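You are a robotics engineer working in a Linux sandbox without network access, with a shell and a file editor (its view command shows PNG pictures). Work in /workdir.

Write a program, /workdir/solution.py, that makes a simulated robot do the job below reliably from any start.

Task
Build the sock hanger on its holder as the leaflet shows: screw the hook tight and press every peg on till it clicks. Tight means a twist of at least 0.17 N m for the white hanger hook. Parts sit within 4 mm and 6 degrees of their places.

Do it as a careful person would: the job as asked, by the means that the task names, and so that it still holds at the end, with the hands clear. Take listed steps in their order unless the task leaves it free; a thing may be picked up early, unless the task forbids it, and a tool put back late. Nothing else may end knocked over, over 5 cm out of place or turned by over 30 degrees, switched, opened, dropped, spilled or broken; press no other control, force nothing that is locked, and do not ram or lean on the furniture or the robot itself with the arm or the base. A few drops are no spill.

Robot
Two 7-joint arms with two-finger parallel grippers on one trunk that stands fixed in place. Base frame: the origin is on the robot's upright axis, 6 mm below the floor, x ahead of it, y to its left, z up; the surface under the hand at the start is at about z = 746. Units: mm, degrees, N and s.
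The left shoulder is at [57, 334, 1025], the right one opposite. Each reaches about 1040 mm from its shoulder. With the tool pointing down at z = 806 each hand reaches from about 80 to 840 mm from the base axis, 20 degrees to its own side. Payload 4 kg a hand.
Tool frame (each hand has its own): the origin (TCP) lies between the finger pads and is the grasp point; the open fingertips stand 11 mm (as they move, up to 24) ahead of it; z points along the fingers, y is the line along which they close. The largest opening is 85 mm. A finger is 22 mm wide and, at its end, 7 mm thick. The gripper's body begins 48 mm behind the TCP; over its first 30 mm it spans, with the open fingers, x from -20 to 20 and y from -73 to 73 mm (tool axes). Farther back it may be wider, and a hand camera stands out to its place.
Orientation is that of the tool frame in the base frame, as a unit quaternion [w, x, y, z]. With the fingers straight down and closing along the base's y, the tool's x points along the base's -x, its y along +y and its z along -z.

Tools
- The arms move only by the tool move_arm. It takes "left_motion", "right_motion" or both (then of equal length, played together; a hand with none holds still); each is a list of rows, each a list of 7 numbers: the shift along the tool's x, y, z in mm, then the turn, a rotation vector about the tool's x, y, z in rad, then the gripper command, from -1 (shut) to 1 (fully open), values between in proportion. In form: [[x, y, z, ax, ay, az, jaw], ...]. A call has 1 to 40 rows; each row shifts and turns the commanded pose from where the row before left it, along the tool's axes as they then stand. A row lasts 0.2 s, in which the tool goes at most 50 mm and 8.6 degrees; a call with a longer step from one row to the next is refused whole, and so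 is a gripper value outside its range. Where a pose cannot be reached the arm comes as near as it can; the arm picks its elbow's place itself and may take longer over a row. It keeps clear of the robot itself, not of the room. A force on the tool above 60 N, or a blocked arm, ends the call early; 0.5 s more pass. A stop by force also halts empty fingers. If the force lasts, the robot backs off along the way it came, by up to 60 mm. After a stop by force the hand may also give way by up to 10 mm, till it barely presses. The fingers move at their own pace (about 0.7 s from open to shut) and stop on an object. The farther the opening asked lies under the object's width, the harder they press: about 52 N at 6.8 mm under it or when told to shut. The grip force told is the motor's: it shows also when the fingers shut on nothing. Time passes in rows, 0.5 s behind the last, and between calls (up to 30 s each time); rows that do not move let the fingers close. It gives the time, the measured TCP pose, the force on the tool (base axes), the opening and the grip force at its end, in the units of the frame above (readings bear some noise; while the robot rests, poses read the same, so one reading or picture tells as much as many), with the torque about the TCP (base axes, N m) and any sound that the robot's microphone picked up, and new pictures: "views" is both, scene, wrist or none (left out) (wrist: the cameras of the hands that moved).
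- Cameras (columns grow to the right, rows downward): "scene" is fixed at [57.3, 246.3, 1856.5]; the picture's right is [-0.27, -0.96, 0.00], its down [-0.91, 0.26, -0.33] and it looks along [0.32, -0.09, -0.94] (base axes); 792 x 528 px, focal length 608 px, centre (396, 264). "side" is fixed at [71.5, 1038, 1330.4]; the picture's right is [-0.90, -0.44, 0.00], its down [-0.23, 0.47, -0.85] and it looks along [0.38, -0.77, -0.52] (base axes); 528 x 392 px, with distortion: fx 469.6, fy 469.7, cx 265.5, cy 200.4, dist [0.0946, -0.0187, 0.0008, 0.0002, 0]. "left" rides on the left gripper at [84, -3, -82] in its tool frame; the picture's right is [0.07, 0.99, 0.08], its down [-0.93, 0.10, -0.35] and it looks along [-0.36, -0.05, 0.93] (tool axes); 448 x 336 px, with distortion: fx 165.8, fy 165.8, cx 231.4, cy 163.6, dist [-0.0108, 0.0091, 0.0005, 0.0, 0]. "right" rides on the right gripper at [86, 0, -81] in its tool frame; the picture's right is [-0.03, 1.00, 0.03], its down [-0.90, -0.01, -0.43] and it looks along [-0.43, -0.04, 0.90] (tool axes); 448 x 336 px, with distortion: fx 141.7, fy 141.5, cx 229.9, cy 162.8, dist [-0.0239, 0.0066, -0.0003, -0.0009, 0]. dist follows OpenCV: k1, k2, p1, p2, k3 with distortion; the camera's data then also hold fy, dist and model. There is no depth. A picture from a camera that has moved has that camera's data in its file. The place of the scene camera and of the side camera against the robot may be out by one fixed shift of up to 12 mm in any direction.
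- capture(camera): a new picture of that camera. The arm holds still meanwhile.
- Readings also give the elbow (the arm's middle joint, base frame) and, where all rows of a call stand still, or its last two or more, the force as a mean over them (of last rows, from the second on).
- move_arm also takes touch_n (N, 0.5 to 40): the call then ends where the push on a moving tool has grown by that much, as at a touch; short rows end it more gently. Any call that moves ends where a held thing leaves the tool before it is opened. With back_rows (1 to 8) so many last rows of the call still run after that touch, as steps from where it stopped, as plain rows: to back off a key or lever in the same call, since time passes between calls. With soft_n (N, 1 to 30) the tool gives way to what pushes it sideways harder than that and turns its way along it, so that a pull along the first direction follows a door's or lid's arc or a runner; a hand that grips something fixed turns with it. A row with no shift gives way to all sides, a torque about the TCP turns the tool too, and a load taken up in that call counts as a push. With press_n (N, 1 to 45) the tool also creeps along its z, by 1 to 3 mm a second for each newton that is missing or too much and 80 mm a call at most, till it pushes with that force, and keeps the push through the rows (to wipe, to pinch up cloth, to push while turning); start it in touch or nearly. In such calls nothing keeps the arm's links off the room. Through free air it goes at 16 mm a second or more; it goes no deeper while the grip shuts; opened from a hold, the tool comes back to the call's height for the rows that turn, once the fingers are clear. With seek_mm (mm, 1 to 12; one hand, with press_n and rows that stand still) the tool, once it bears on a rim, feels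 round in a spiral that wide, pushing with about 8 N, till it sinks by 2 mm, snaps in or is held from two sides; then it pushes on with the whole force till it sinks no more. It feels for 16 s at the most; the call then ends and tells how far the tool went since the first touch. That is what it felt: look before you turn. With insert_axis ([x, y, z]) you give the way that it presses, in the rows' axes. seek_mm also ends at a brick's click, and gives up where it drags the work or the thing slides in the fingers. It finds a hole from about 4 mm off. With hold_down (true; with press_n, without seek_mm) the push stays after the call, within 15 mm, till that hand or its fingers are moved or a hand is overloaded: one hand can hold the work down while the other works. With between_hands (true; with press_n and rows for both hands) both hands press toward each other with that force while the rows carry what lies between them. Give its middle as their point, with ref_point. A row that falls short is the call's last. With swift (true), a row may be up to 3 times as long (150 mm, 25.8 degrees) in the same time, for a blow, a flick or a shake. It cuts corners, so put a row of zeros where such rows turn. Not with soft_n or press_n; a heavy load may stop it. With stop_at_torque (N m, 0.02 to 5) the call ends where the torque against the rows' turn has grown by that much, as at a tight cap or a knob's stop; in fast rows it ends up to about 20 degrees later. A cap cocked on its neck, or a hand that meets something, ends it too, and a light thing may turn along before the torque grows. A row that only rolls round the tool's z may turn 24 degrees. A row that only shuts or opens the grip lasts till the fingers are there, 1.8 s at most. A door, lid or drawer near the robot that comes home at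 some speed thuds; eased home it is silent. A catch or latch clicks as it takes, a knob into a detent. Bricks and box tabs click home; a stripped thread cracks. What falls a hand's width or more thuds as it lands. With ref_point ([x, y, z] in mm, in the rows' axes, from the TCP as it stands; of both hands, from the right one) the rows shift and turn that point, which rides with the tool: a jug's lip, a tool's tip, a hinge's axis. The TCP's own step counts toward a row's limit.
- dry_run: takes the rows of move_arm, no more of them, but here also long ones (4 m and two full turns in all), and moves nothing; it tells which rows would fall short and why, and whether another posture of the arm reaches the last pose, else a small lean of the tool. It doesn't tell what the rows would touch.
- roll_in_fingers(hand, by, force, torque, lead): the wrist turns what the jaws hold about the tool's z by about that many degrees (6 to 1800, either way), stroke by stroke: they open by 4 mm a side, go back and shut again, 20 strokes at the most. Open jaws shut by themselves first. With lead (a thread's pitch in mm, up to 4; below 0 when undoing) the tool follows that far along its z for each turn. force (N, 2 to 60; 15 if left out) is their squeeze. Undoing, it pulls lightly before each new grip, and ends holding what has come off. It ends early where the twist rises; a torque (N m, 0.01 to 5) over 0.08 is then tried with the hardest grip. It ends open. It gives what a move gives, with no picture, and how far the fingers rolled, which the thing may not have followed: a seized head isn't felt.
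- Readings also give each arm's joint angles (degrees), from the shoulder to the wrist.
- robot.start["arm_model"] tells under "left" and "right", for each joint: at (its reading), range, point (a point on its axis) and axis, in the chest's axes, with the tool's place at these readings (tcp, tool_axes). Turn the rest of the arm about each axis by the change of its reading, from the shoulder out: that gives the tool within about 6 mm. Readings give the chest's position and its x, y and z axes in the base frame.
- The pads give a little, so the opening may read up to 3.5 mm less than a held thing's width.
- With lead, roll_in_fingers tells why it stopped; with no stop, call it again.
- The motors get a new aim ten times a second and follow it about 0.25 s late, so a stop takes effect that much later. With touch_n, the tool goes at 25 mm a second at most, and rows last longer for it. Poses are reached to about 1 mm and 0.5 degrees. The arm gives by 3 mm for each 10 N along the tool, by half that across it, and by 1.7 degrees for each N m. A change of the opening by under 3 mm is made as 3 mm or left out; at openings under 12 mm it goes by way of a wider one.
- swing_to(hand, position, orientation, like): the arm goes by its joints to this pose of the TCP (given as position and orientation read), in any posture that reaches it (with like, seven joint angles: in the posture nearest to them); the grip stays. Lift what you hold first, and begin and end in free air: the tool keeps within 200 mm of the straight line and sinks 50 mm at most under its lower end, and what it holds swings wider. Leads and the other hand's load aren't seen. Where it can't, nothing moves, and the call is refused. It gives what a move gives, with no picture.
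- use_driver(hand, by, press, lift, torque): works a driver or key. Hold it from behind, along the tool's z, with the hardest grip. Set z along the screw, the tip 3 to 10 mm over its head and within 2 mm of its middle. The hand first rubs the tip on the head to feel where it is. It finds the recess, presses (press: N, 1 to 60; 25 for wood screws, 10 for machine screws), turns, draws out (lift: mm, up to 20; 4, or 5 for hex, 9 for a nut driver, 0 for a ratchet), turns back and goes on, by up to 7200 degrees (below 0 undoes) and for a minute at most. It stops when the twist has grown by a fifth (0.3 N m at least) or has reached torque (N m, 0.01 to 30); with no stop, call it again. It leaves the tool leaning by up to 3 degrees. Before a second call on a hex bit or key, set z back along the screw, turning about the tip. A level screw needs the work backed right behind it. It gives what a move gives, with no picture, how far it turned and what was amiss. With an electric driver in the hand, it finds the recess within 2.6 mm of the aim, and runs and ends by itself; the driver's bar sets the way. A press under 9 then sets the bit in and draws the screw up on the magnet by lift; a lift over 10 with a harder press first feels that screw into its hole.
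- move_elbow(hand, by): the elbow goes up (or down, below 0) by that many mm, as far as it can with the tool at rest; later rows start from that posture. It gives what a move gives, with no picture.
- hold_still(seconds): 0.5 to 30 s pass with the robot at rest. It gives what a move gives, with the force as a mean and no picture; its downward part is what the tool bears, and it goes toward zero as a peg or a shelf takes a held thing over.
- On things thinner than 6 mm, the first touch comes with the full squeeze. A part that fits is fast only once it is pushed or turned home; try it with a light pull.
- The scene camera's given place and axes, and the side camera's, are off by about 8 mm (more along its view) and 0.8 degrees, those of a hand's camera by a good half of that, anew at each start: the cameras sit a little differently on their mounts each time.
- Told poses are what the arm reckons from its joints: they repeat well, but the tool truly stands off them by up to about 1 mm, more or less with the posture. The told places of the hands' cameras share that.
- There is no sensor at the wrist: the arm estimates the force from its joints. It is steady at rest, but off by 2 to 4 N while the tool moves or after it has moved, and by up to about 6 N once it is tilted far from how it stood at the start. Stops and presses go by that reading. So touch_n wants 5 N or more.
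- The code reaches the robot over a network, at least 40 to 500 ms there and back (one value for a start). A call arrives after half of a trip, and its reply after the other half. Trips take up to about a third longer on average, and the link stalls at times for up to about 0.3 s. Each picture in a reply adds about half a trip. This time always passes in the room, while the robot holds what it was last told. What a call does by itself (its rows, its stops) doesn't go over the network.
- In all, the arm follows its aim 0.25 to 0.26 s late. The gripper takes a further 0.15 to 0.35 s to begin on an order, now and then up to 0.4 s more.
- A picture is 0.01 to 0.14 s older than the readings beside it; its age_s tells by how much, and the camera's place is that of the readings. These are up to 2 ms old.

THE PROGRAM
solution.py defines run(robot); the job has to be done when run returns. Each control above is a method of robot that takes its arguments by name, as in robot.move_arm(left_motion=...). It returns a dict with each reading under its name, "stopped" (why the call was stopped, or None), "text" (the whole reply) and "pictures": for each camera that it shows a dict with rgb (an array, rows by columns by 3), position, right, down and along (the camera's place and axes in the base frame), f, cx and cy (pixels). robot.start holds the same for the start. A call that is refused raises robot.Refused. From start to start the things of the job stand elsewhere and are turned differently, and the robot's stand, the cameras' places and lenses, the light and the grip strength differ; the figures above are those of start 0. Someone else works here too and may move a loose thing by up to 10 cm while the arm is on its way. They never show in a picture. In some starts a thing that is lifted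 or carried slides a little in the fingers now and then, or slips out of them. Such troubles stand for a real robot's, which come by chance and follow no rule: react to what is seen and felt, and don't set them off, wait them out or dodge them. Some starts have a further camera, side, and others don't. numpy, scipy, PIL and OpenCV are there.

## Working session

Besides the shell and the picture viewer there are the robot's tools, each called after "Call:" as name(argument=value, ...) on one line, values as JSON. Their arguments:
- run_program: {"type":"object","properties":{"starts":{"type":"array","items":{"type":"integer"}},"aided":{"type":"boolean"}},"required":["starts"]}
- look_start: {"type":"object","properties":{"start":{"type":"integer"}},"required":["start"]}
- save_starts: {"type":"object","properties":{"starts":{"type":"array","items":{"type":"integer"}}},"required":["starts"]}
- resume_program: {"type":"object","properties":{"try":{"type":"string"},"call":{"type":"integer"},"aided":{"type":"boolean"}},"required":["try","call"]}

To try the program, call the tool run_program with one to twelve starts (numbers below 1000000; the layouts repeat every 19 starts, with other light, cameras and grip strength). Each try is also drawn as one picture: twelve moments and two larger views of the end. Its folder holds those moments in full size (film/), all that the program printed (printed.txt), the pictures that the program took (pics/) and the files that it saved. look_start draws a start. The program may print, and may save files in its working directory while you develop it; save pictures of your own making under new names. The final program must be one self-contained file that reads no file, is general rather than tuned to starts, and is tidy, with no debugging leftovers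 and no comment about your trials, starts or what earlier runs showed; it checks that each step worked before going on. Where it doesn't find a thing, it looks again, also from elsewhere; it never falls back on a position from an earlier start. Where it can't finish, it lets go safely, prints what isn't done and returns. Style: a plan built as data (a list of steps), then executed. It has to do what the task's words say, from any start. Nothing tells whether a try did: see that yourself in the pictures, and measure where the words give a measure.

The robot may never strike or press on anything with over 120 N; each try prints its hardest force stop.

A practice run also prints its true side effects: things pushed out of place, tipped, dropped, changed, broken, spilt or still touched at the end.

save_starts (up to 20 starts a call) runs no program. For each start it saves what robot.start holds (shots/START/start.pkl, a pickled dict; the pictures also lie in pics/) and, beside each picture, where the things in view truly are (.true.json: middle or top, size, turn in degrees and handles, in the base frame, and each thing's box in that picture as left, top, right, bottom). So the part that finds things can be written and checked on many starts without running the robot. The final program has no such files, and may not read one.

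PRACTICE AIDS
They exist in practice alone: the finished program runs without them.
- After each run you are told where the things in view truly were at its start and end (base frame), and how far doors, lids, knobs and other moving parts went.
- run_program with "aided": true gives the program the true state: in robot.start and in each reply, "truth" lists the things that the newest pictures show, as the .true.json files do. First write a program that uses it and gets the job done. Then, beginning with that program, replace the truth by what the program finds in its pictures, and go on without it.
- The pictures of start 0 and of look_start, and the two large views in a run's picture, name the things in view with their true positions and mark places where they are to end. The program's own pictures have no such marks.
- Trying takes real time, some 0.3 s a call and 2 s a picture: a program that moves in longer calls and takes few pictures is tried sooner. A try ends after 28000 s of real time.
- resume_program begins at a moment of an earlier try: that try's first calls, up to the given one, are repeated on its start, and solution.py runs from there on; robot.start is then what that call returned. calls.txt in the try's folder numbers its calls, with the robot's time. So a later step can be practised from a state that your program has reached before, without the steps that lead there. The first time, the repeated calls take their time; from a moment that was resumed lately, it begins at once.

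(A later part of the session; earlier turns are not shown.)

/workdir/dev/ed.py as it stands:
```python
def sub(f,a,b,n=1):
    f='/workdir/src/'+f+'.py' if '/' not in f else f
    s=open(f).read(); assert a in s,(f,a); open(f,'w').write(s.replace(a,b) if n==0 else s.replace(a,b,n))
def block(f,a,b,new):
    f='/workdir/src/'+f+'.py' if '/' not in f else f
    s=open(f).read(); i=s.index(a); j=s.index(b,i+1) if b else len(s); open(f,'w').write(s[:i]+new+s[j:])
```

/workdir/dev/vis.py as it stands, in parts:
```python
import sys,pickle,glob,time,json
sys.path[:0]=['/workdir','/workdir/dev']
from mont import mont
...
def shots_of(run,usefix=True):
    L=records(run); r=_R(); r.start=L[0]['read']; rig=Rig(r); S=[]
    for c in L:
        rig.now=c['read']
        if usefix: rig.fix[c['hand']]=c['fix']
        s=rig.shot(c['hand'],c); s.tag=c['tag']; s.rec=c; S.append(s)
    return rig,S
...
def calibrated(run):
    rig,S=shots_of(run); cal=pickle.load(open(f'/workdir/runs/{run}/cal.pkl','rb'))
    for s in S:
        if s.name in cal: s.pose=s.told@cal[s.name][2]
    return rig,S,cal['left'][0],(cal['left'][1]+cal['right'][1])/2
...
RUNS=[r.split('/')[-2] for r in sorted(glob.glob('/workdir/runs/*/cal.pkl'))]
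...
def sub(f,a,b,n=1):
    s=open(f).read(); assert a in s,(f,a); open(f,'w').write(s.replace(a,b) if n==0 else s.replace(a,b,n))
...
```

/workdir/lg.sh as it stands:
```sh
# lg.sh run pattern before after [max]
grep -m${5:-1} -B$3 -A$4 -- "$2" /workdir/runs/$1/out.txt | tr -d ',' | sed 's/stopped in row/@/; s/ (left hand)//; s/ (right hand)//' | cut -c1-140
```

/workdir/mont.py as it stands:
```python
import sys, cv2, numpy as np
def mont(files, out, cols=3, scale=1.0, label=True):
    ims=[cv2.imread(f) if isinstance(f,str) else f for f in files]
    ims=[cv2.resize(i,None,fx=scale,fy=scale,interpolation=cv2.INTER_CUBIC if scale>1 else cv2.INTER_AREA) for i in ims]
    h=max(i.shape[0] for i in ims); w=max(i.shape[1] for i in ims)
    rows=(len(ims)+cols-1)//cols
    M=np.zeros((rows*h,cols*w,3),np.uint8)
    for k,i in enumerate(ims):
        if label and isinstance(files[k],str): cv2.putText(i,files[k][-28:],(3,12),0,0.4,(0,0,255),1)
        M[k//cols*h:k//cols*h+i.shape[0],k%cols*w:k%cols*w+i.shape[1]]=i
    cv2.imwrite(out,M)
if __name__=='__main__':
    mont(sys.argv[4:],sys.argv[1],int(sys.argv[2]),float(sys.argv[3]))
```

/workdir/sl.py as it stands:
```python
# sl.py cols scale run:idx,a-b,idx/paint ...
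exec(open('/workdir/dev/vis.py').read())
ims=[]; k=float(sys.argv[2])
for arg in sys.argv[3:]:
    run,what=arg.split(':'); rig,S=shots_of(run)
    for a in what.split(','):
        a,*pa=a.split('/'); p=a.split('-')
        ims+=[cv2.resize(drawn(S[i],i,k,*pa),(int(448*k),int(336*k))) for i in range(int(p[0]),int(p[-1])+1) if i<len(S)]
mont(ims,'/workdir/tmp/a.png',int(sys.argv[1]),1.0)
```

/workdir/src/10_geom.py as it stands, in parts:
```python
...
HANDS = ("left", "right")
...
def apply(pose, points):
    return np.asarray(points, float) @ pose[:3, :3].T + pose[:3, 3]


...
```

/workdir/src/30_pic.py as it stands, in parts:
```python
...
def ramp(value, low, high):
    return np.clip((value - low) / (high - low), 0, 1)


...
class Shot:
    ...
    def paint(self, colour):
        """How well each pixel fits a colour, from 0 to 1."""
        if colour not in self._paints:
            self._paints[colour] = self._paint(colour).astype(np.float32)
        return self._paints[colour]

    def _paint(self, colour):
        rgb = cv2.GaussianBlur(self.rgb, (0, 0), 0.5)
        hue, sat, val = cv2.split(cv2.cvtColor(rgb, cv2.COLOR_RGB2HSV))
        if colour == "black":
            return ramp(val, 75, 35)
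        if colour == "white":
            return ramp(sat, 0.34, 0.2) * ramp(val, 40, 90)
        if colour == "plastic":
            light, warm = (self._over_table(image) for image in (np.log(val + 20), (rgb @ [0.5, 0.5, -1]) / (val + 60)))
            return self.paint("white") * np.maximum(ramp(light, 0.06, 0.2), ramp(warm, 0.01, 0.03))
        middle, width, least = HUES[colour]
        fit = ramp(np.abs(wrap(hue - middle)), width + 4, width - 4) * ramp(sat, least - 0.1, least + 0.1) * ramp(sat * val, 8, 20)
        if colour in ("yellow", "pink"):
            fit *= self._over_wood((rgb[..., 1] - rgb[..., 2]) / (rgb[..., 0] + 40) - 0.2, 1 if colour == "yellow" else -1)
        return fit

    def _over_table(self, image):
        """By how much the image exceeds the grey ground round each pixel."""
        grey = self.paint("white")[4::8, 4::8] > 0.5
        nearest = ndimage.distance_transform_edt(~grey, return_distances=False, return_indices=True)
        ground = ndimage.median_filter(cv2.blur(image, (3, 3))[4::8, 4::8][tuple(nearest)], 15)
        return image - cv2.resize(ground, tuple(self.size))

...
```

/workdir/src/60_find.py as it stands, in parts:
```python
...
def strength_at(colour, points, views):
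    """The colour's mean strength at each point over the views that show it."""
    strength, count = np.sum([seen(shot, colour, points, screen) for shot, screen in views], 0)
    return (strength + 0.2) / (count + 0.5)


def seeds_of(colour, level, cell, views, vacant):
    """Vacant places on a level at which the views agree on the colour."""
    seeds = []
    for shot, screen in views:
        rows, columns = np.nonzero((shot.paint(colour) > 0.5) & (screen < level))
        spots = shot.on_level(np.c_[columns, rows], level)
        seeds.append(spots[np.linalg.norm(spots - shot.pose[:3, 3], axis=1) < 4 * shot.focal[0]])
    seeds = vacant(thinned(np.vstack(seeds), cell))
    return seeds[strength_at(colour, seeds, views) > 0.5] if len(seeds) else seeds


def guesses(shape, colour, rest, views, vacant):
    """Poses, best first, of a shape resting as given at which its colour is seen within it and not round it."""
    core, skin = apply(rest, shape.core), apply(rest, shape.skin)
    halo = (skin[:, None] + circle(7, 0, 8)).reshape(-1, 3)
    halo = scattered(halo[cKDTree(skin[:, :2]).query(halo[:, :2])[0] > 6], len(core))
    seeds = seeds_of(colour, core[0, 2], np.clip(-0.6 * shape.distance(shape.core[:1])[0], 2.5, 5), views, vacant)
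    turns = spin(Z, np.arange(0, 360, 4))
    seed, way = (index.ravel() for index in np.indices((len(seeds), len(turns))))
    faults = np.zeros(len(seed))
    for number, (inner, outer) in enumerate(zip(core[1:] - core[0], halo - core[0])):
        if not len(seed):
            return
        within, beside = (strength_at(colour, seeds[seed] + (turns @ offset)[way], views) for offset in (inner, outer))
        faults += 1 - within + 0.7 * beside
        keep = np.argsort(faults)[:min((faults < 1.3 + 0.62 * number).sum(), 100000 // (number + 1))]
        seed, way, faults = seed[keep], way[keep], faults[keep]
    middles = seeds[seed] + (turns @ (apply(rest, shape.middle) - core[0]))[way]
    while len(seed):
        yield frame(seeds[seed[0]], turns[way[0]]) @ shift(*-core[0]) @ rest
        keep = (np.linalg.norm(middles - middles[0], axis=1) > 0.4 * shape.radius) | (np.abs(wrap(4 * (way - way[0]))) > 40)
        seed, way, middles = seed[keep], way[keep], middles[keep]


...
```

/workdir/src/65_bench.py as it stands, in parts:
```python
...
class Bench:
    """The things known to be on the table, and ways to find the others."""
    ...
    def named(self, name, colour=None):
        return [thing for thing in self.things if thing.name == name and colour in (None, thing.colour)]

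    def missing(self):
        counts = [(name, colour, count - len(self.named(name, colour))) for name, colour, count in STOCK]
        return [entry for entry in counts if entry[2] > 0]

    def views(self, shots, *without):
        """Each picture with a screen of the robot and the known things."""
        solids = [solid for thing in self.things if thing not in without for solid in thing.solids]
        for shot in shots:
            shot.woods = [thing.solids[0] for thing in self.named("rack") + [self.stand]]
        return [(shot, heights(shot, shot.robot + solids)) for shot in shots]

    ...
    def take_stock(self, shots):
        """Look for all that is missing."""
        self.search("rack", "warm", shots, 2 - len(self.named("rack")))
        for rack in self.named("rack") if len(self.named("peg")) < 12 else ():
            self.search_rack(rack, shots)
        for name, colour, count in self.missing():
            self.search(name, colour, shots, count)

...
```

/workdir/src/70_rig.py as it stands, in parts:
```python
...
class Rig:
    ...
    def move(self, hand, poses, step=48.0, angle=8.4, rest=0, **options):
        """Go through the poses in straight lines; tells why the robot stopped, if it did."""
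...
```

View /workdir/tmp/a.png

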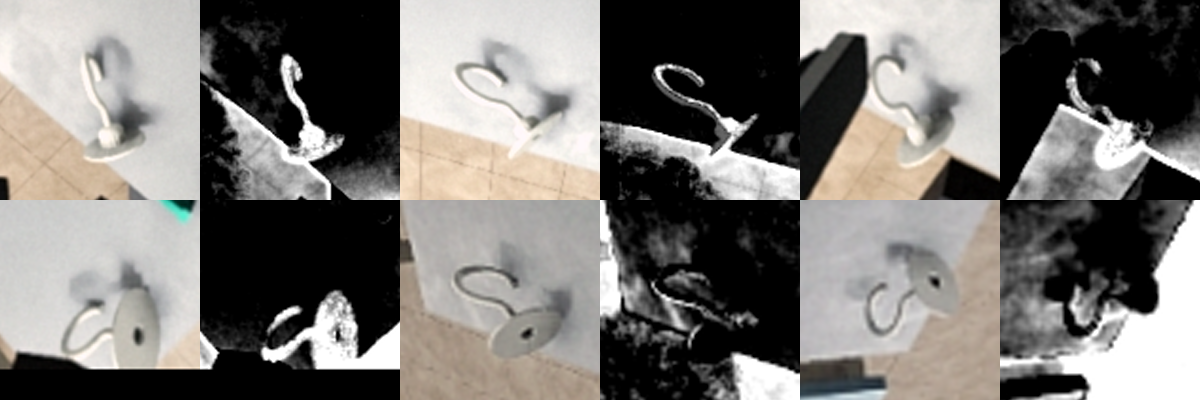

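Call:
run_program(starts=[2,8,13,14], aided=true)

```text
start 2: the program ran to its end; ended at 961 s after 383 calls; force stops 0; side effects: none; picture: runs/016_start2/film.png
truly, at the start (base frame, mm): teal hanger arm middle [346.0, 400.0, 749.0], turned 84.0 degrees; teal hanger arm middle [406.0, 327.0, 749.0], turned -94.0 degrees; teal hanger arm middle [372.0, 187.0, 749.0], turned 177.0 degrees; teal hanger arm middle [276.0, -18.0, 749.0], turned -100.0 degrees; teal hanger arm middle [523.0, 203.0, 749.0], turned -25.0 degrees; teal hanger arm middle [573.0, 314.0, 749.0], turned -33.0 degrees; white hanger hook middle [544.0, 406.0, 769.0], turned -12.0 degrees; yellow sock peg middle [305.0, -215.0, 785.0], turned -98.0 degrees; yellow sock peg middle [432.0, -135.0, 785.0], turned -60.0 degrees; yellow sock peg middle [481.0, -223.0, 785.0], turned -60.0 degrees; yellow sock peg middle [351.0, -270.0, 785.0], turned -96.0 degrees; yellow sock peg middle [476.0, -110.0, 785.0], turned -60.0 degrees; yellow sock peg middle [300.0, -266.0, 785.0], turned -96.0 degrees; pink sock peg middle [295.0, -316.0, 785.0], turned -97.0 degrees; pink sock peg middle [356.0, -220.0, 785.0], turned -97.0 degrees; pink sock peg middle [525.0, -199.0, 785.0], turned -61.0 degrees
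truly, at the end (base frame, mm): teal hanger arm middle [507.0, 71.0, 839.0], turned 24.0 degrees; teal hanger arm middle [442.0, 120.0, 839.0], turned 84.0 degrees; teal hanger arm middle [367.0, 88.0, 839.0], turned 143.0 degrees; teal hanger arm middle [423.0, -42.0, 839.0], turned -97.0 degrees; teal hanger arm middle [498.0, -10.0, 839.0], turned -36.0 degrees; teal hanger arm middle [357.0, 7.0, 839.0], turned -156.0 degrees; white hanger hook middle [432.0, 39.0, 903.0], turned -139.0 degrees; yellow sock peg middle [305.0, -215.0, 785.0], turned -98.0 degrees; yellow sock peg middle [361.0, 97.0, 814.0], turned 150.0 degrees; yellow sock peg middle [480.0, -223.0, 785.0], turned -60.0 degrees; yellow sock peg middle [351.0, -270.0, 785.0], turned -96.0 degrees; yellow sock peg middle [475.0, -110.0, 785.0], turned -60.0 degrees; yellow sock peg middle [300.0, -266.0, 785.0], turned -96.0 degrees; pink sock peg middle [295.0, -316.0, 785.0], turned -97.0 degrees; pink sock peg middle [356.0, -220.0, 785.0], turned -97.0 degrees; pink sock peg middle [524.0, -199.0, 785.0], turned -61.0 degrees
TROUBLE press on inner peg 1: the peg does not go home
TROUBLE press on inner peg 1: not found: 1 peg
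TROUBLE press on inner peg 1: not found: 1 peg
Not done: press on inner peg 1; press on inner peg 2; press on inner peg 3; press on inner peg 4; press on inner peg 5; press on i

start 8: the program ran to its end; ended at 409 s after 165 calls; force stops 0; side effects: none; picture: runs/016_start8/film.png
truly, at the start (base frame, mm): teal hanger arm middle [470.0, 236.0, 750.0], turned 14.0 degrees; teal hanger arm middle [321.0, 486.0, 750.0], turned 104.0 degrees; teal hanger arm middle [344.0, 171.0, 750.0], turned -134.0 degrees; teal hanger arm middle [286.0, 295.0, 750.0], turned 99.0 degrees; teal hanger arm middle [642.0, 132.0, 750.0], turned 1.0 degrees; teal hanger arm middle [374.0, 377.0, 750.0], turned -175.0 degrees; white hanger hook middle [629.0, 437.0, 770.0], turned 70.0 degrees; pink sock peg middle [522.0, -212.0, 785.0], turned -107.0 degrees; pink sock peg middle [409.0, -202.0, 785.0], turned -89.0 degrees; pink sock peg middle [359.0, -202.0, 785.0], turned -89.0 degrees; pink sock peg middle [555.0, -274.0, 785.0], turned -107.0 degrees; pink sock peg middle [409.0, -252.0, 785.0], turned -87.0 degrees; pink sock peg middle [359.0, -252.0, 785.0], turned -89.0 degrees; yellow sock peg middle [507.0, -260.0, 785.0], turned -109.0 degrees; yellow sock peg middle [493.0, -307.0, 785.0], turned -109.0 degrees; yellow sock peg middle [540.0, -322.0, 785.0], turned -109.0 degrees
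truly, at the end (base frame, mm): teal hanger arm middle [542.0, 96.0, 838.0], turned 27.0 degrees; teal hanger arm middle [472.0, 138.0, 838.0], turned 88.0 degrees; teal hanger arm middle [469.0, -23.0, 838.0], turned -92.0 degrees; teal hanger arm middle [402.0, 99.0, 838.0], turned 149.0 degrees; teal hanger arm middle [540.0, 15.0, 838.0], turned -32.0 degrees; teal hanger arm middle [401.0, 18.0, 838.0], turned -151.0 degrees; white hanger hook middle [629.0, 437.0, 770.0], turned 70.0 degrees; pink sock peg middle [522.0, -212.0, 785.0], turned -107.0 degrees; pink sock peg middle [409.0, -202.0, 785.0], turned -89.0 degrees; pink sock peg middle [359.0, -202.0, 785.0], turned -89.0 degrees; pink sock peg middle [555.0, -274.0, 785.0], turned -107.0 degrees; pink sock peg middle [409.0, -252.0, 785.0], turned -87.0 degrees; pink sock peg middle [359.0, -252.0, 785.0], turned -89.0 degrees; yellow sock peg middle [507.0, -260.0, 785.0], turned -109.0 degrees; yellow sock peg middle [493.0, -307.0, 785.0], turned -109.0 degrees; yellow sock peg middle [540.0, -322.0, 785.0], turned -109.0 degrees
TROUBLE fit arm 4: the left hand fell short of its aim
TROUBLE fit arm 6: no hand can take a loose arm to a free seat
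TROUBLE fit arm 6: no hand can take a loose arm to a free seat
TROUBLE fit arm 6: no hand can take a loose arm to a free seat
Not done: fit arm 6; set the hook on the hub; screw the hook tight; measure the arms; press on inner peg 1; press on inner peg 2;

start 13: the program ran to its end; ended at 1062 s after 448 calls; force stops 0; side effects: none; picture: runs/016_start13/film.png
truly, at the start (base frame, mm): teal hanger arm middle [489.0, 55.0, 757.0], turned -21.0 degrees; teal hanger arm middle [505.0, 115.0, 757.0], turned 3.0 degrees; teal hanger arm middle [495.0, 206.0, 757.0], turned -17.0 degrees; teal hanger arm middle [725.0, 90.0, 757.0], turned -33.0 degrees; teal hanger arm middle [597.0, 188.0, 757.0], turned 88.0 degrees; teal hanger arm middle [864.0, 238.0, 757.0], turned -7.0 degrees; white hanger hook middle [665.0, -378.0, 777.0], turned -108.0 degrees; pink sock peg middle [609.0, -385.0, 792.0], turned -74.0 degrees; pink sock peg middle [586.0, -289.0, 792.0], turned -74.0 degrees; pink sock peg middle [471.0, 368.0, 792.0], turned -117.0 degrees; pink sock peg middle [561.0, -397.0, 792.0], turned -74.0 degrees; pink sock peg middle [536.0, 393.0, 792.0], turned -114.0 degrees; pink sock peg middle [516.0, 348.0, 792.0], turned -114.0 degrees; yellow sock peg middle [538.0, -301.0, 792.0], turned -76.0 degrees; yellow sock peg middle [451.0, 323.0, 792.0], turned -116.0 degrees; yellow sock peg middle [491.0, 413.0, 792.0], turned -116.0 degrees
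truly, at the end (base frame, mm): teal hanger arm middle [579.0, -146.0, 844.0], turned -146.0 degrees; teal hanger arm middle [716.0, -135.0, 844.0], turned -26.0 degrees; teal hanger arm middle [710.0, -56.0, 844.0], turned 34.0 degrees; teal hanger arm middle [573.0, -66.0, 844.0], turned 154.0 degrees; teal hanger arm middle [638.0, -22.0, 844.0], turned 95.0 degrees; teal hanger arm middle [650.0, -180.0, 844.0], turned -86.0 degrees; white hanger hook middle [644.0, -101.0, 907.0], turned -121.0 degrees; pink sock peg middle [609.0, -385.0, 792.0], turned -74.0 degrees; pink sock peg middle [586.0, -289.0, 792.0], turned -74.0 degrees; pink sock peg middle [568.0, -149.0, 821.0], turned -143.0 degrees; pink sock peg middle [561.0, -397.0, 792.0], turned -74.0 degrees; pink sock peg middle [536.0, 393.0, 792.0], turned -114.0 degrees; pink sock peg middle [516.0, 348.0, 792.0], turned -114.0 degrees; yellow sock peg middle [538.0, -301.0, 792.0], turned -76.0 degrees; yellow sock peg middle [451.0, 323.0, 792.0], turned -116.0 degrees; yellow sock peg middle [491.0, 413.0, 792.0], turned -116.0 degrees
TROUBLE find all parts: not found: 2 peg
TROUBLE find all parts: not found: 1 peg
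TROUBLE press on inner peg 1: the peg does not go home
TROUBLE press on inner peg 1: not found: 1 peg
TROUBLE press on inner peg 1: not found: 1 peg
Not done: press on inner peg 1; press on inner peg 2; press on inner peg 3; press on inner peg 4; press on inner peg 5; press on i

start 14: the program ran to its end; ended at 990 s after 364 calls; force stops 0; side effects: none; picture: runs/016_start14/film.png
truly, at the start (base frame, mm): teal hanger arm middle [662.0, 182.0, 760.0], turned -12.0 degrees; teal hanger arm middle [586.0, 263.0, 760.0], turned 7.0 degrees; teal hanger arm middle [478.0, 148.0, 760.0], turned -87.0 degrees; teal hanger arm middle [758.0, 333.0, 760.0], turned 171.0 degrees; teal hanger arm middle [439.0, 342.0, 760.0], turned 58.0 degrees; teal hanger arm middle [772.0, 186.0, 760.0], turned 92.0 degrees; white hanger hook middle [549.0, -333.0, 782.0], turned 116.0 degrees; pink sock peg middle [590.0, 405.0, 798.0], turned 118.0 degrees; pink sock peg middle [770.0, -283.0, 798.0], turned -101.0 degrees; pink sock peg middle [568.0, 331.0, 798.0], turned 118.0 degrees; pink sock peg middle [760.0, -337.0, 798.0], turned -101.0 degrees; pink sock peg middle [696.0, -380.0, 798.0], turned -101.0 degrees; pink sock peg middle [750.0, -390.0, 798.0], turned -101.0 degrees; yellow sock peg middle [706.0, -326.0, 798.0], turned -101.0 degrees; yellow sock peg middle [616.0, 357.0, 798.0], turned 118.0 degrees; yellow sock peg middle [717.0, -273.0, 798.0], turned -101.0 degrees
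truly, at the end (base frame, mm): teal hanger arm middle [544.0, 23.0, 857.0], turned 154.0 degrees; teal hanger arm middle [702.0, -55.0, 857.0], turned -26.0 degrees; teal hanger arm middle [629.0, -104.0, 857.0], turned -86.0 degrees; teal hanger arm middle [550.0, -65.0, 857.0], turned -146.0 degrees; teal hanger arm middle [696.0, 33.0, 857.0], turned 34.0 degrees; teal hanger arm middle [617.0, 72.0, 857.0], turned 94.0 degrees; white hanger hook middle [623.0, -16.0, 926.0], turned -58.0 degrees; pink sock peg middle [590.0, 405.0, 798.0], turned 118.0 degrees; pink sock peg middle [770.0, -283.0, 798.0], turned -101.0 degrees; pink sock peg middle [568.0, 331.0, 798.0], turned 118.0 degrees; pink sock peg middle [760.0, -337.0, 798.0], turned -101.0 degrees; pink sock peg middle [696.0, -380.0, 798.0], turned -101.0 degrees; pink sock peg middle [710.0, -64.0, 830.0], turned -28.0 degrees; yellow sock peg middle [707.0, -326.0, 798.0], turned -101.0 degrees; yellow sock peg middle [616.0, 357.0, 798.0], turned 118.0 degrees; yellow sock peg middle [717.0, -273.0, 798.0], turned -101.0 degrees
TROUBLE press on inner peg 1: the right hand fell short of its aim
TROUBLE press on inner peg 1: not found: 1 peg
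TROUBLE press on inner peg 1: not found: 1 peg
Not done: press on inner peg 1; press on inner peg 2; press on inner peg 3; press on inner peg 4; press on inner peg 5; press on i
```

```bash
cd /workdir; for s in 2 13 14; do grep -E '^ > (twist|measure)' runs/016_start$s/out.txt | sed 's/ > twist//' | tr -d '\n,' | tr -s ' '; echo; done; sh lg.sh 016_start2 'STEP press on inner peg 1' 0 36 | grep -vE 'pic|swing' | cut -c1-135 | tail -24;  sh lg.sh 016_start14 'TROUBLE press' 14 0| grep -vE 'pic|swing';  sh lg.sh 016_start8 'TROUBLE' 8 0| grep -vE 'pic'
```

```text
 [1.9298e+02 4.0000e-02] [ 1.7938e+02 -1.0000e-02] [11.5 -0.02] [3.604e+01 1.000e-02] [35.9 0.05] [28.89 0. ] [ 3.593e+01 -2.000e-02] [32.05 0.07] [3.555e+01 1.000e-02] [35.57 0.04] [35.7 0.05] [35.66 0.07] [3.566e+01 3.000e-02] [3.571e+01 3.000e-02] [ 3.568e+01 -3.000e-02] [3.58e+01 1.00e-02] [11.09 0.02] [35.71 0. ] [27.53 0.07] [9.03 0.12] [3.19 0.21] [0.25 0.23] [0. 0.27] [-0. 0.33]
 [64.29 -0.09] [ 1.8025e+02 -1.2000e-01] [1.7984e+02 4.0000e-02] [3.564e+01 2.000e-02] [ 3.583e+01 -2.000e-02] [3.585e+01 3.000e-02] [3.572e+01 2.000e-02] [ 3.588e+01 -3.000e-02] [3.56e+01 1.00e-02] [ 3.549e+01 -1.000e-02] [36.07 -0.08] [3.601e+01 2.000e-02] [36.05 0. ] [3.585e+01 1.000e-02] [3.597e+01 1.000e-02] [3.584e+01 1.000e-02] [35.97 0.04] [3.604e+01 2.000e-02] [2.927e+01 1.000e-02] [27.58 0.24] [-0.1 0.26] [-0. 0.26] [-0. 0.25] [-0. 0.25] [0. 0.29] [-0. 0.28]
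 [136.12 0.14] [ 1.801e+02 -7.000e-02] [179.84 0. ] [1.8e+02 2.0e-02] [35.82 0.04] [35.64 0.07] [36.03 0.04] [3.607e+01 2.000e-02] [35.55 -0.05] [3.578e+01 1.000e-02] [35.55 0.06] [35.75 -0.11] [3.606e+01 1.000e-02] [35.79 -0.11] [3.564e+01 1.000e-02] [36.36 0.11] [35.63 0. ] [13.44 0.02] [3.586e+01 3.000e-02] [23.33 0.27] [0.16 0.22] [0.1 0.29]
  834 move l [ 433 -133  861] err [0.2 0.6 0.4] 0.4 F[0.1 0.6 -1.6] Tz -0.21 gap 19.4 
  836 move l [ 433 -133  936] err [-0.0 0.8 -0.1] 0.4 F[0.6 -0.2 -0.3] Tz 0.02 gap 19.4 
  837 move l [ 433 -132 1041] err [0.2 0.6 0.8] 0.3 F[1.0 -0.7 0.1] Tz 0.01 gap 19.4 
  849 move l [359  98 966] err [-0.1 0.3 -0.1] 0.3 F[-0.7 -0.2 1.2] Tz 0.04 gap 19.4 
 > sight_load true[-1.0 -0.0 0.4] 1 t1 [0.3 -0.6 0.0 0.1 0.8 0.0] q0.86
  852 move l [362 101 890] err [-0.3 0.6 -0.4] 0.3 F[0.7 2.0 -0.2] Tz -0.06 gap 19.4 
  853 move l [360  98 880] err [0.1 0.4 -0.2] 0.3 F[1.8 -0.9 0.7] Tz -0.03 gap 19.4 
 > sight_load true[-0.5 0.5 0.3] 1 t1 [-0.1 0.4 -0.0 -0.1 0.1 -0.0] q0.92
 > sight_seat [-0.4 0.2 0.0 0.0 0.0 0.2] [0.3 -0.3 0.2] q0.99
  857 move l [360  97 863] err [0.3 0.6 3.9] 0.3 F[2.4 0.2 0.4] Tz 0.06 gap 19.4 touch_n=6 @ 10: the force on 
  859 move l [360  98 862] err [0.4 -0.5 4.9] 0.1 F[1.6 0.2 1.2] Tz -0.02 gap 19.4 touch_n=10 @ 9: the force on t
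 > lower False [-0.5 -0.5 0.9 -0.3 -0.1 -0.1]
  861 move l [360  98 880] err [-0.4 0.1 -0.3] 0.1 F[0.9 0.6 -1.4] Tz -0.15 gap 19.4 
  862 move l [360  97 880] err [-0.4 0.3 -0.8] 0.5 F[1.2 0.6 0.0] Tz -0.05 gap 19.4 
 > sight_load true[-0.3 0.8 0.7] 1 t1 [-0.0 0.0 -0.0 -0.1 0.0 -0.0] q0.86
 > sight_seat [-0.6 -0.1 0.0 0.0 0.0 -0.1] [0.3 -0.6 -0.1] q0.98
  866 move l [360  98 863] err [-0.3 0.3 3.9] 0.5 F[0.9 -1.0 1.0] Tz 0.06 gap 19.4 touch_n=6 @ 9: the force on t
  868 move l [360  98 862] err [0.5 -0.4 4.9] 0.1 F[1.5 -0.6 1.9] Tz -0.01 gap 19.4 touch_n=10 @ 9: the force on t
 > lower False [-0.3 0.1 0.9 0.4 0.1 0.2]
  870 move l [360  97 880] err [-0.4 0.1 -0.1] 0.0 F[2.0 -0.8 -0.1] Tz -0.27 gap 19.4 
  871 move l [360  98 880] err [-0.2 -0.0 -0.5] 0.5 F[0.4 -1.4 -1.9] Tz -0.16 gap 19.4 
 > sight_load true[-0.8 0.6 0.7] 1 t1 [0.0 -0.1 -0.0 -0.1 -0.0 -0.0] q0.72
 > sight_seat [-0.7 -0.0 0.0 0.0 0.0 -0.1] [0.2 -0.7 -0.1] q1.00
  874 move l [360  98 863] err [0.6 -0.2 3.9] 0.3 F[0.6 0.0 0.6] Tz 0.05 gap 19.4 touch_n=6 @ 9: the force on t
  890 move r [ 750 -390  958] err [-0.2 -0.3 0.1] 0.3 F[-0.1 0.2 -0.3] Tz -0.19 gap 13.3 
  892 move r [ 750 -390  993] err [-0.2 0.5 -1.3] 0.2 F[0.2 -0.5 0.6] Tz -0.08 gap 13.3 
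 > sight_load true[-0.3 -0.3 0.2] 1 t0 [0.2 0.0 0.0 -0.0 0.1 -0.0] q0.90
  900 move r [708 -68 913] err [-0.4 -0.4 -1.9] 0.2 F[-0.5 1.1 1.7] Tz 0.23 gap 13.3 
  901 move r [709 -65 903] err [0.7 -0.6 1.1] 0.4 F[0.0 0.1 0.5] Tz 0.08 gap 13.3 
 > sight_load true[0.2 0.2 0.3] 1 t1 [-0.1 -0.1 -0.0 0.0 0.0 -0.0] q0.91
 > sight_seat [-0.3 -0.4 0.0 0.0 0.0 -0.1] [-0.4 0.1 -0.1] q0.99
  905 move r [709 -65 886] err [0.7 -0.2 3.5] 0.3 F[-1.2 -0.4 5.7] Tz 0.18 gap 13.3 touch_n=6 
  908 move r [710 -65 885] err [0.5 0.1 4.4] 0.2 F[-0.3 0.2 8.2] Tz 0.17 gap 13.3 touch_n=10 
 > lower False [1.1 0.5 0.4 0.4 0.0 0.1]
  909 move r [710 -65 903] err [-0.9 0.1 -6.4] 0.4 F[0.0 0.7 -1.9] Tz -0.34 gap 13.3 
TROUBLE press on inner peg 1: the right hand fell short of its aim
 > sight_load true[2.0 -0.0 -1.2] -0 t0 [1.6 0.1 0.0 -0.0 -0.6 -0.0] q0.81
 > sight_seat [-0.0 0.1 0.0 0.0 0.0 -0.6] [-0.3 0.1 -0.6] q0.99
  297 move l [473 121 854] err [-0.3 0.4 24.1] 0.5 F[-0.8 3.1 0.8] Tz -0.21 gap 8.1 touch_n=6 @ 9: the force on t
  316 move l [473 121 878] err [-1.1 -2.7 -21.1] 0.6 F[2.6 6.0 7.9] Tz 0.21 gap 8.1 press_n=10 seek_mm=4 
 > lower True [-2.2 1.0 -0.4 -0.3 -0.5 0.2]
  317 move l [472 119 857] err [0.0 0.3 -0.1] 0.1 F[-1.2 -0.2 1.1] Tz 0.02 gap 23.7 
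  319 move l [472 119 902] err [-4.3 -5.0 -4.0] 0.7 F[-0.3 1.9 1.8] Tz -0.12 gap 23.7 
TROUBLE fit arm 4: the left hand fell short of its aim
```

```bash
cd /workdir
python - <<'E'
import sys; sys.path.insert(0,'/workdir/dev')
from ed import *
block('30_pic','        if colour == "plastic":','        middle, width','''        if colour == "plastic":
            warmth = (rgb @ [0.5, 0.5, -1]) / (val + 60)
            grey = self.paint("white") > 0.5
            table = grey & (cv2.blur(warmth, (5, 5)) < np.percentile(warmth[grey], 30) + 0.07)
            light, warm = (self._over_table(image, table) for image in (np.log(val + 20), warmth))
            return self.paint("white") * ramp(warm, 0.18, 0.13) * np.maximum(ramp(light, 0.06, 0.2), ramp(warm, 0.01, 0.03))
''')
block('30_pic','    def _over_table','        ground =','''    def _over_table(self, image, table):
        """By how much the image exceeds the table's pixels round each pixel."""
        nearest = ndimage.distance_transform_edt(~table[4::8, 4::8], return_distances=False, return_indices=True)
''')
sub('60_find','faults < 1.3 + 0.62 * number','faults < 1.4 + 0.72 * number')
sub('60_find','seeds, views) > 0.5]','seeds, views) > 0.45]')
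E
cat > tmp/k2.py <<'E'
exec(open('dev/vis.py').read())
from lay import truth
_rating=rating; Q={}
def rating(t,*a): Q[t]=_rating(t,*a); return Q[t]
runs=(RUNS+[r.split('/')[1] for r in sorted(glob.glob('runs/01[5-6]*'))]) if len(sys.argv)<3 else sys.argv[2:]
for run in runs[int(sys.argv[1])::2]:
    if run in RUNS: rig,S,hub,sc=calibrated(run); H=[s for s in S if s.name in HANDS and s.tag!='start']
    else:
        rig,S=shots_of(run); H=[s for s in S if s.tag=='look' and 'things' not in s.rec]; c=[s.rec for s in S if 'things' in s.rec][0]; hub,sc=c['things'][0][2],c['scale']
        for s in H: s.pose=s.told@rig.fix[s.name]
    b=Bench(hub,sc,H); t=time.time(); Q.clear(); b.take_stock(H); h=b.named('hook')
    print(run,f'{time.time()-t:.0f}s',b.missing(),{n:np.round(sorted(Q[t] for t in b.named(n))[:2],2).tolist() for n in('rack','arm','peg','hook')},h and strength_at('plastic',apply(h[0].pose,h[0].shape.core),b.views(H,h[0])).mean().round(2),'false',round(max([q for t,q in Q.items() if t.name=='hook' and not any(map(t.overlaps,h))]+[0]),2))
E
export OMP_NUM_THREADS=1 OPENBLAS_NUM_THREADS=1; (python tmp/k2.py 0 > tmp/o0 2>&1 & python tmp/k2.py 1 > tmp/o1 2>&1; wait); cat tmp/o0 tmp/o1 | tr -d "',"
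```

```text
012_start0 39s [] {rack: [0.86 0.86] arm: [0.84 0.9] peg: [0.82 0.84] hook: [0.85]} 0.8 false 0.56
013_start1 38s [] {rack: [0.77 0.86] arm: [0.86 0.9] peg: [0.61 0.62] hook: [0.98]} 0.97 false 0.57
014_start12 37s [] {rack: [0.8 0.87] arm: [0.76 0.86] peg: [0.73 0.78] hook: [0.96]} 0.96 false 0.62
014_start2 35s [] {rack: [0.8 0.86] arm: [0.83 0.84] peg: [0.65 0.72] hook: [0.86]} 0.78 false 0.42
014_start9 37s [] {rack: [0.83 0.88] arm: [0.7 0.84] peg: [0.79 0.8] hook: [0.87]} 0.85 false 0.44
015_start5 35s [] {rack: [0.73 0.83] arm: [0.81 0.85] peg: [0.56 0.64] hook: [0.94]} 0.87 false 0.31
016_start14 40s [] {rack: [0.84 0.89] arm: [0.72 0.83] peg: [0.57 0.65] hook: [0.9]} 0.94 false 0.55
016_start8 39s [(arm teal 1)] {rack: [0.81 0.83] arm: [0.73 0.75] peg: [0.67 0.71] hook: [0.81]} 0.88 false 0.43
012_start13 37s [(peg yellow 1)] {rack: [0.78 0.84] arm: [0.83 0.86] peg: [0.56 0.64] hook: [0.94]} 0.95 false 0.5
014_start11 38s [] {rack: [0.79 0.8] arm: [0.86 0.91] peg: [0.67 0.68] hook: [0.95]} 0.94 false 0.48
014_start15 39s [] {rack: [0.8 0.88] arm: [0.81 0.81] peg: [0.58 0.8] hook: [0.98]} 0.97 false 0.46
014_start5 35s [] {rack: [0.72 0.79] arm: [0.82 0.82] peg: [0.58 0.63] hook: [0.93]} 0.87 false 0.34
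015_start0 72s [(hook plastic 1)] {rack: [0.84 0.86] arm: [0.84 0.84] peg: [0.82 0.82] hook: []} [] false 0.57
016_start13 37s [(peg yellow 2)] {rack: [0.86 0.87] arm: [0.8 0.81] peg: [0.61 0.72] hook: [0.93]} 0.95 false 0.51
016_start2 36s [] {rack: [0.79 0.85] arm: [0.8 0.82] peg: [0.59 0.72] hook: [0.87]} 0.79 false 0.42
```

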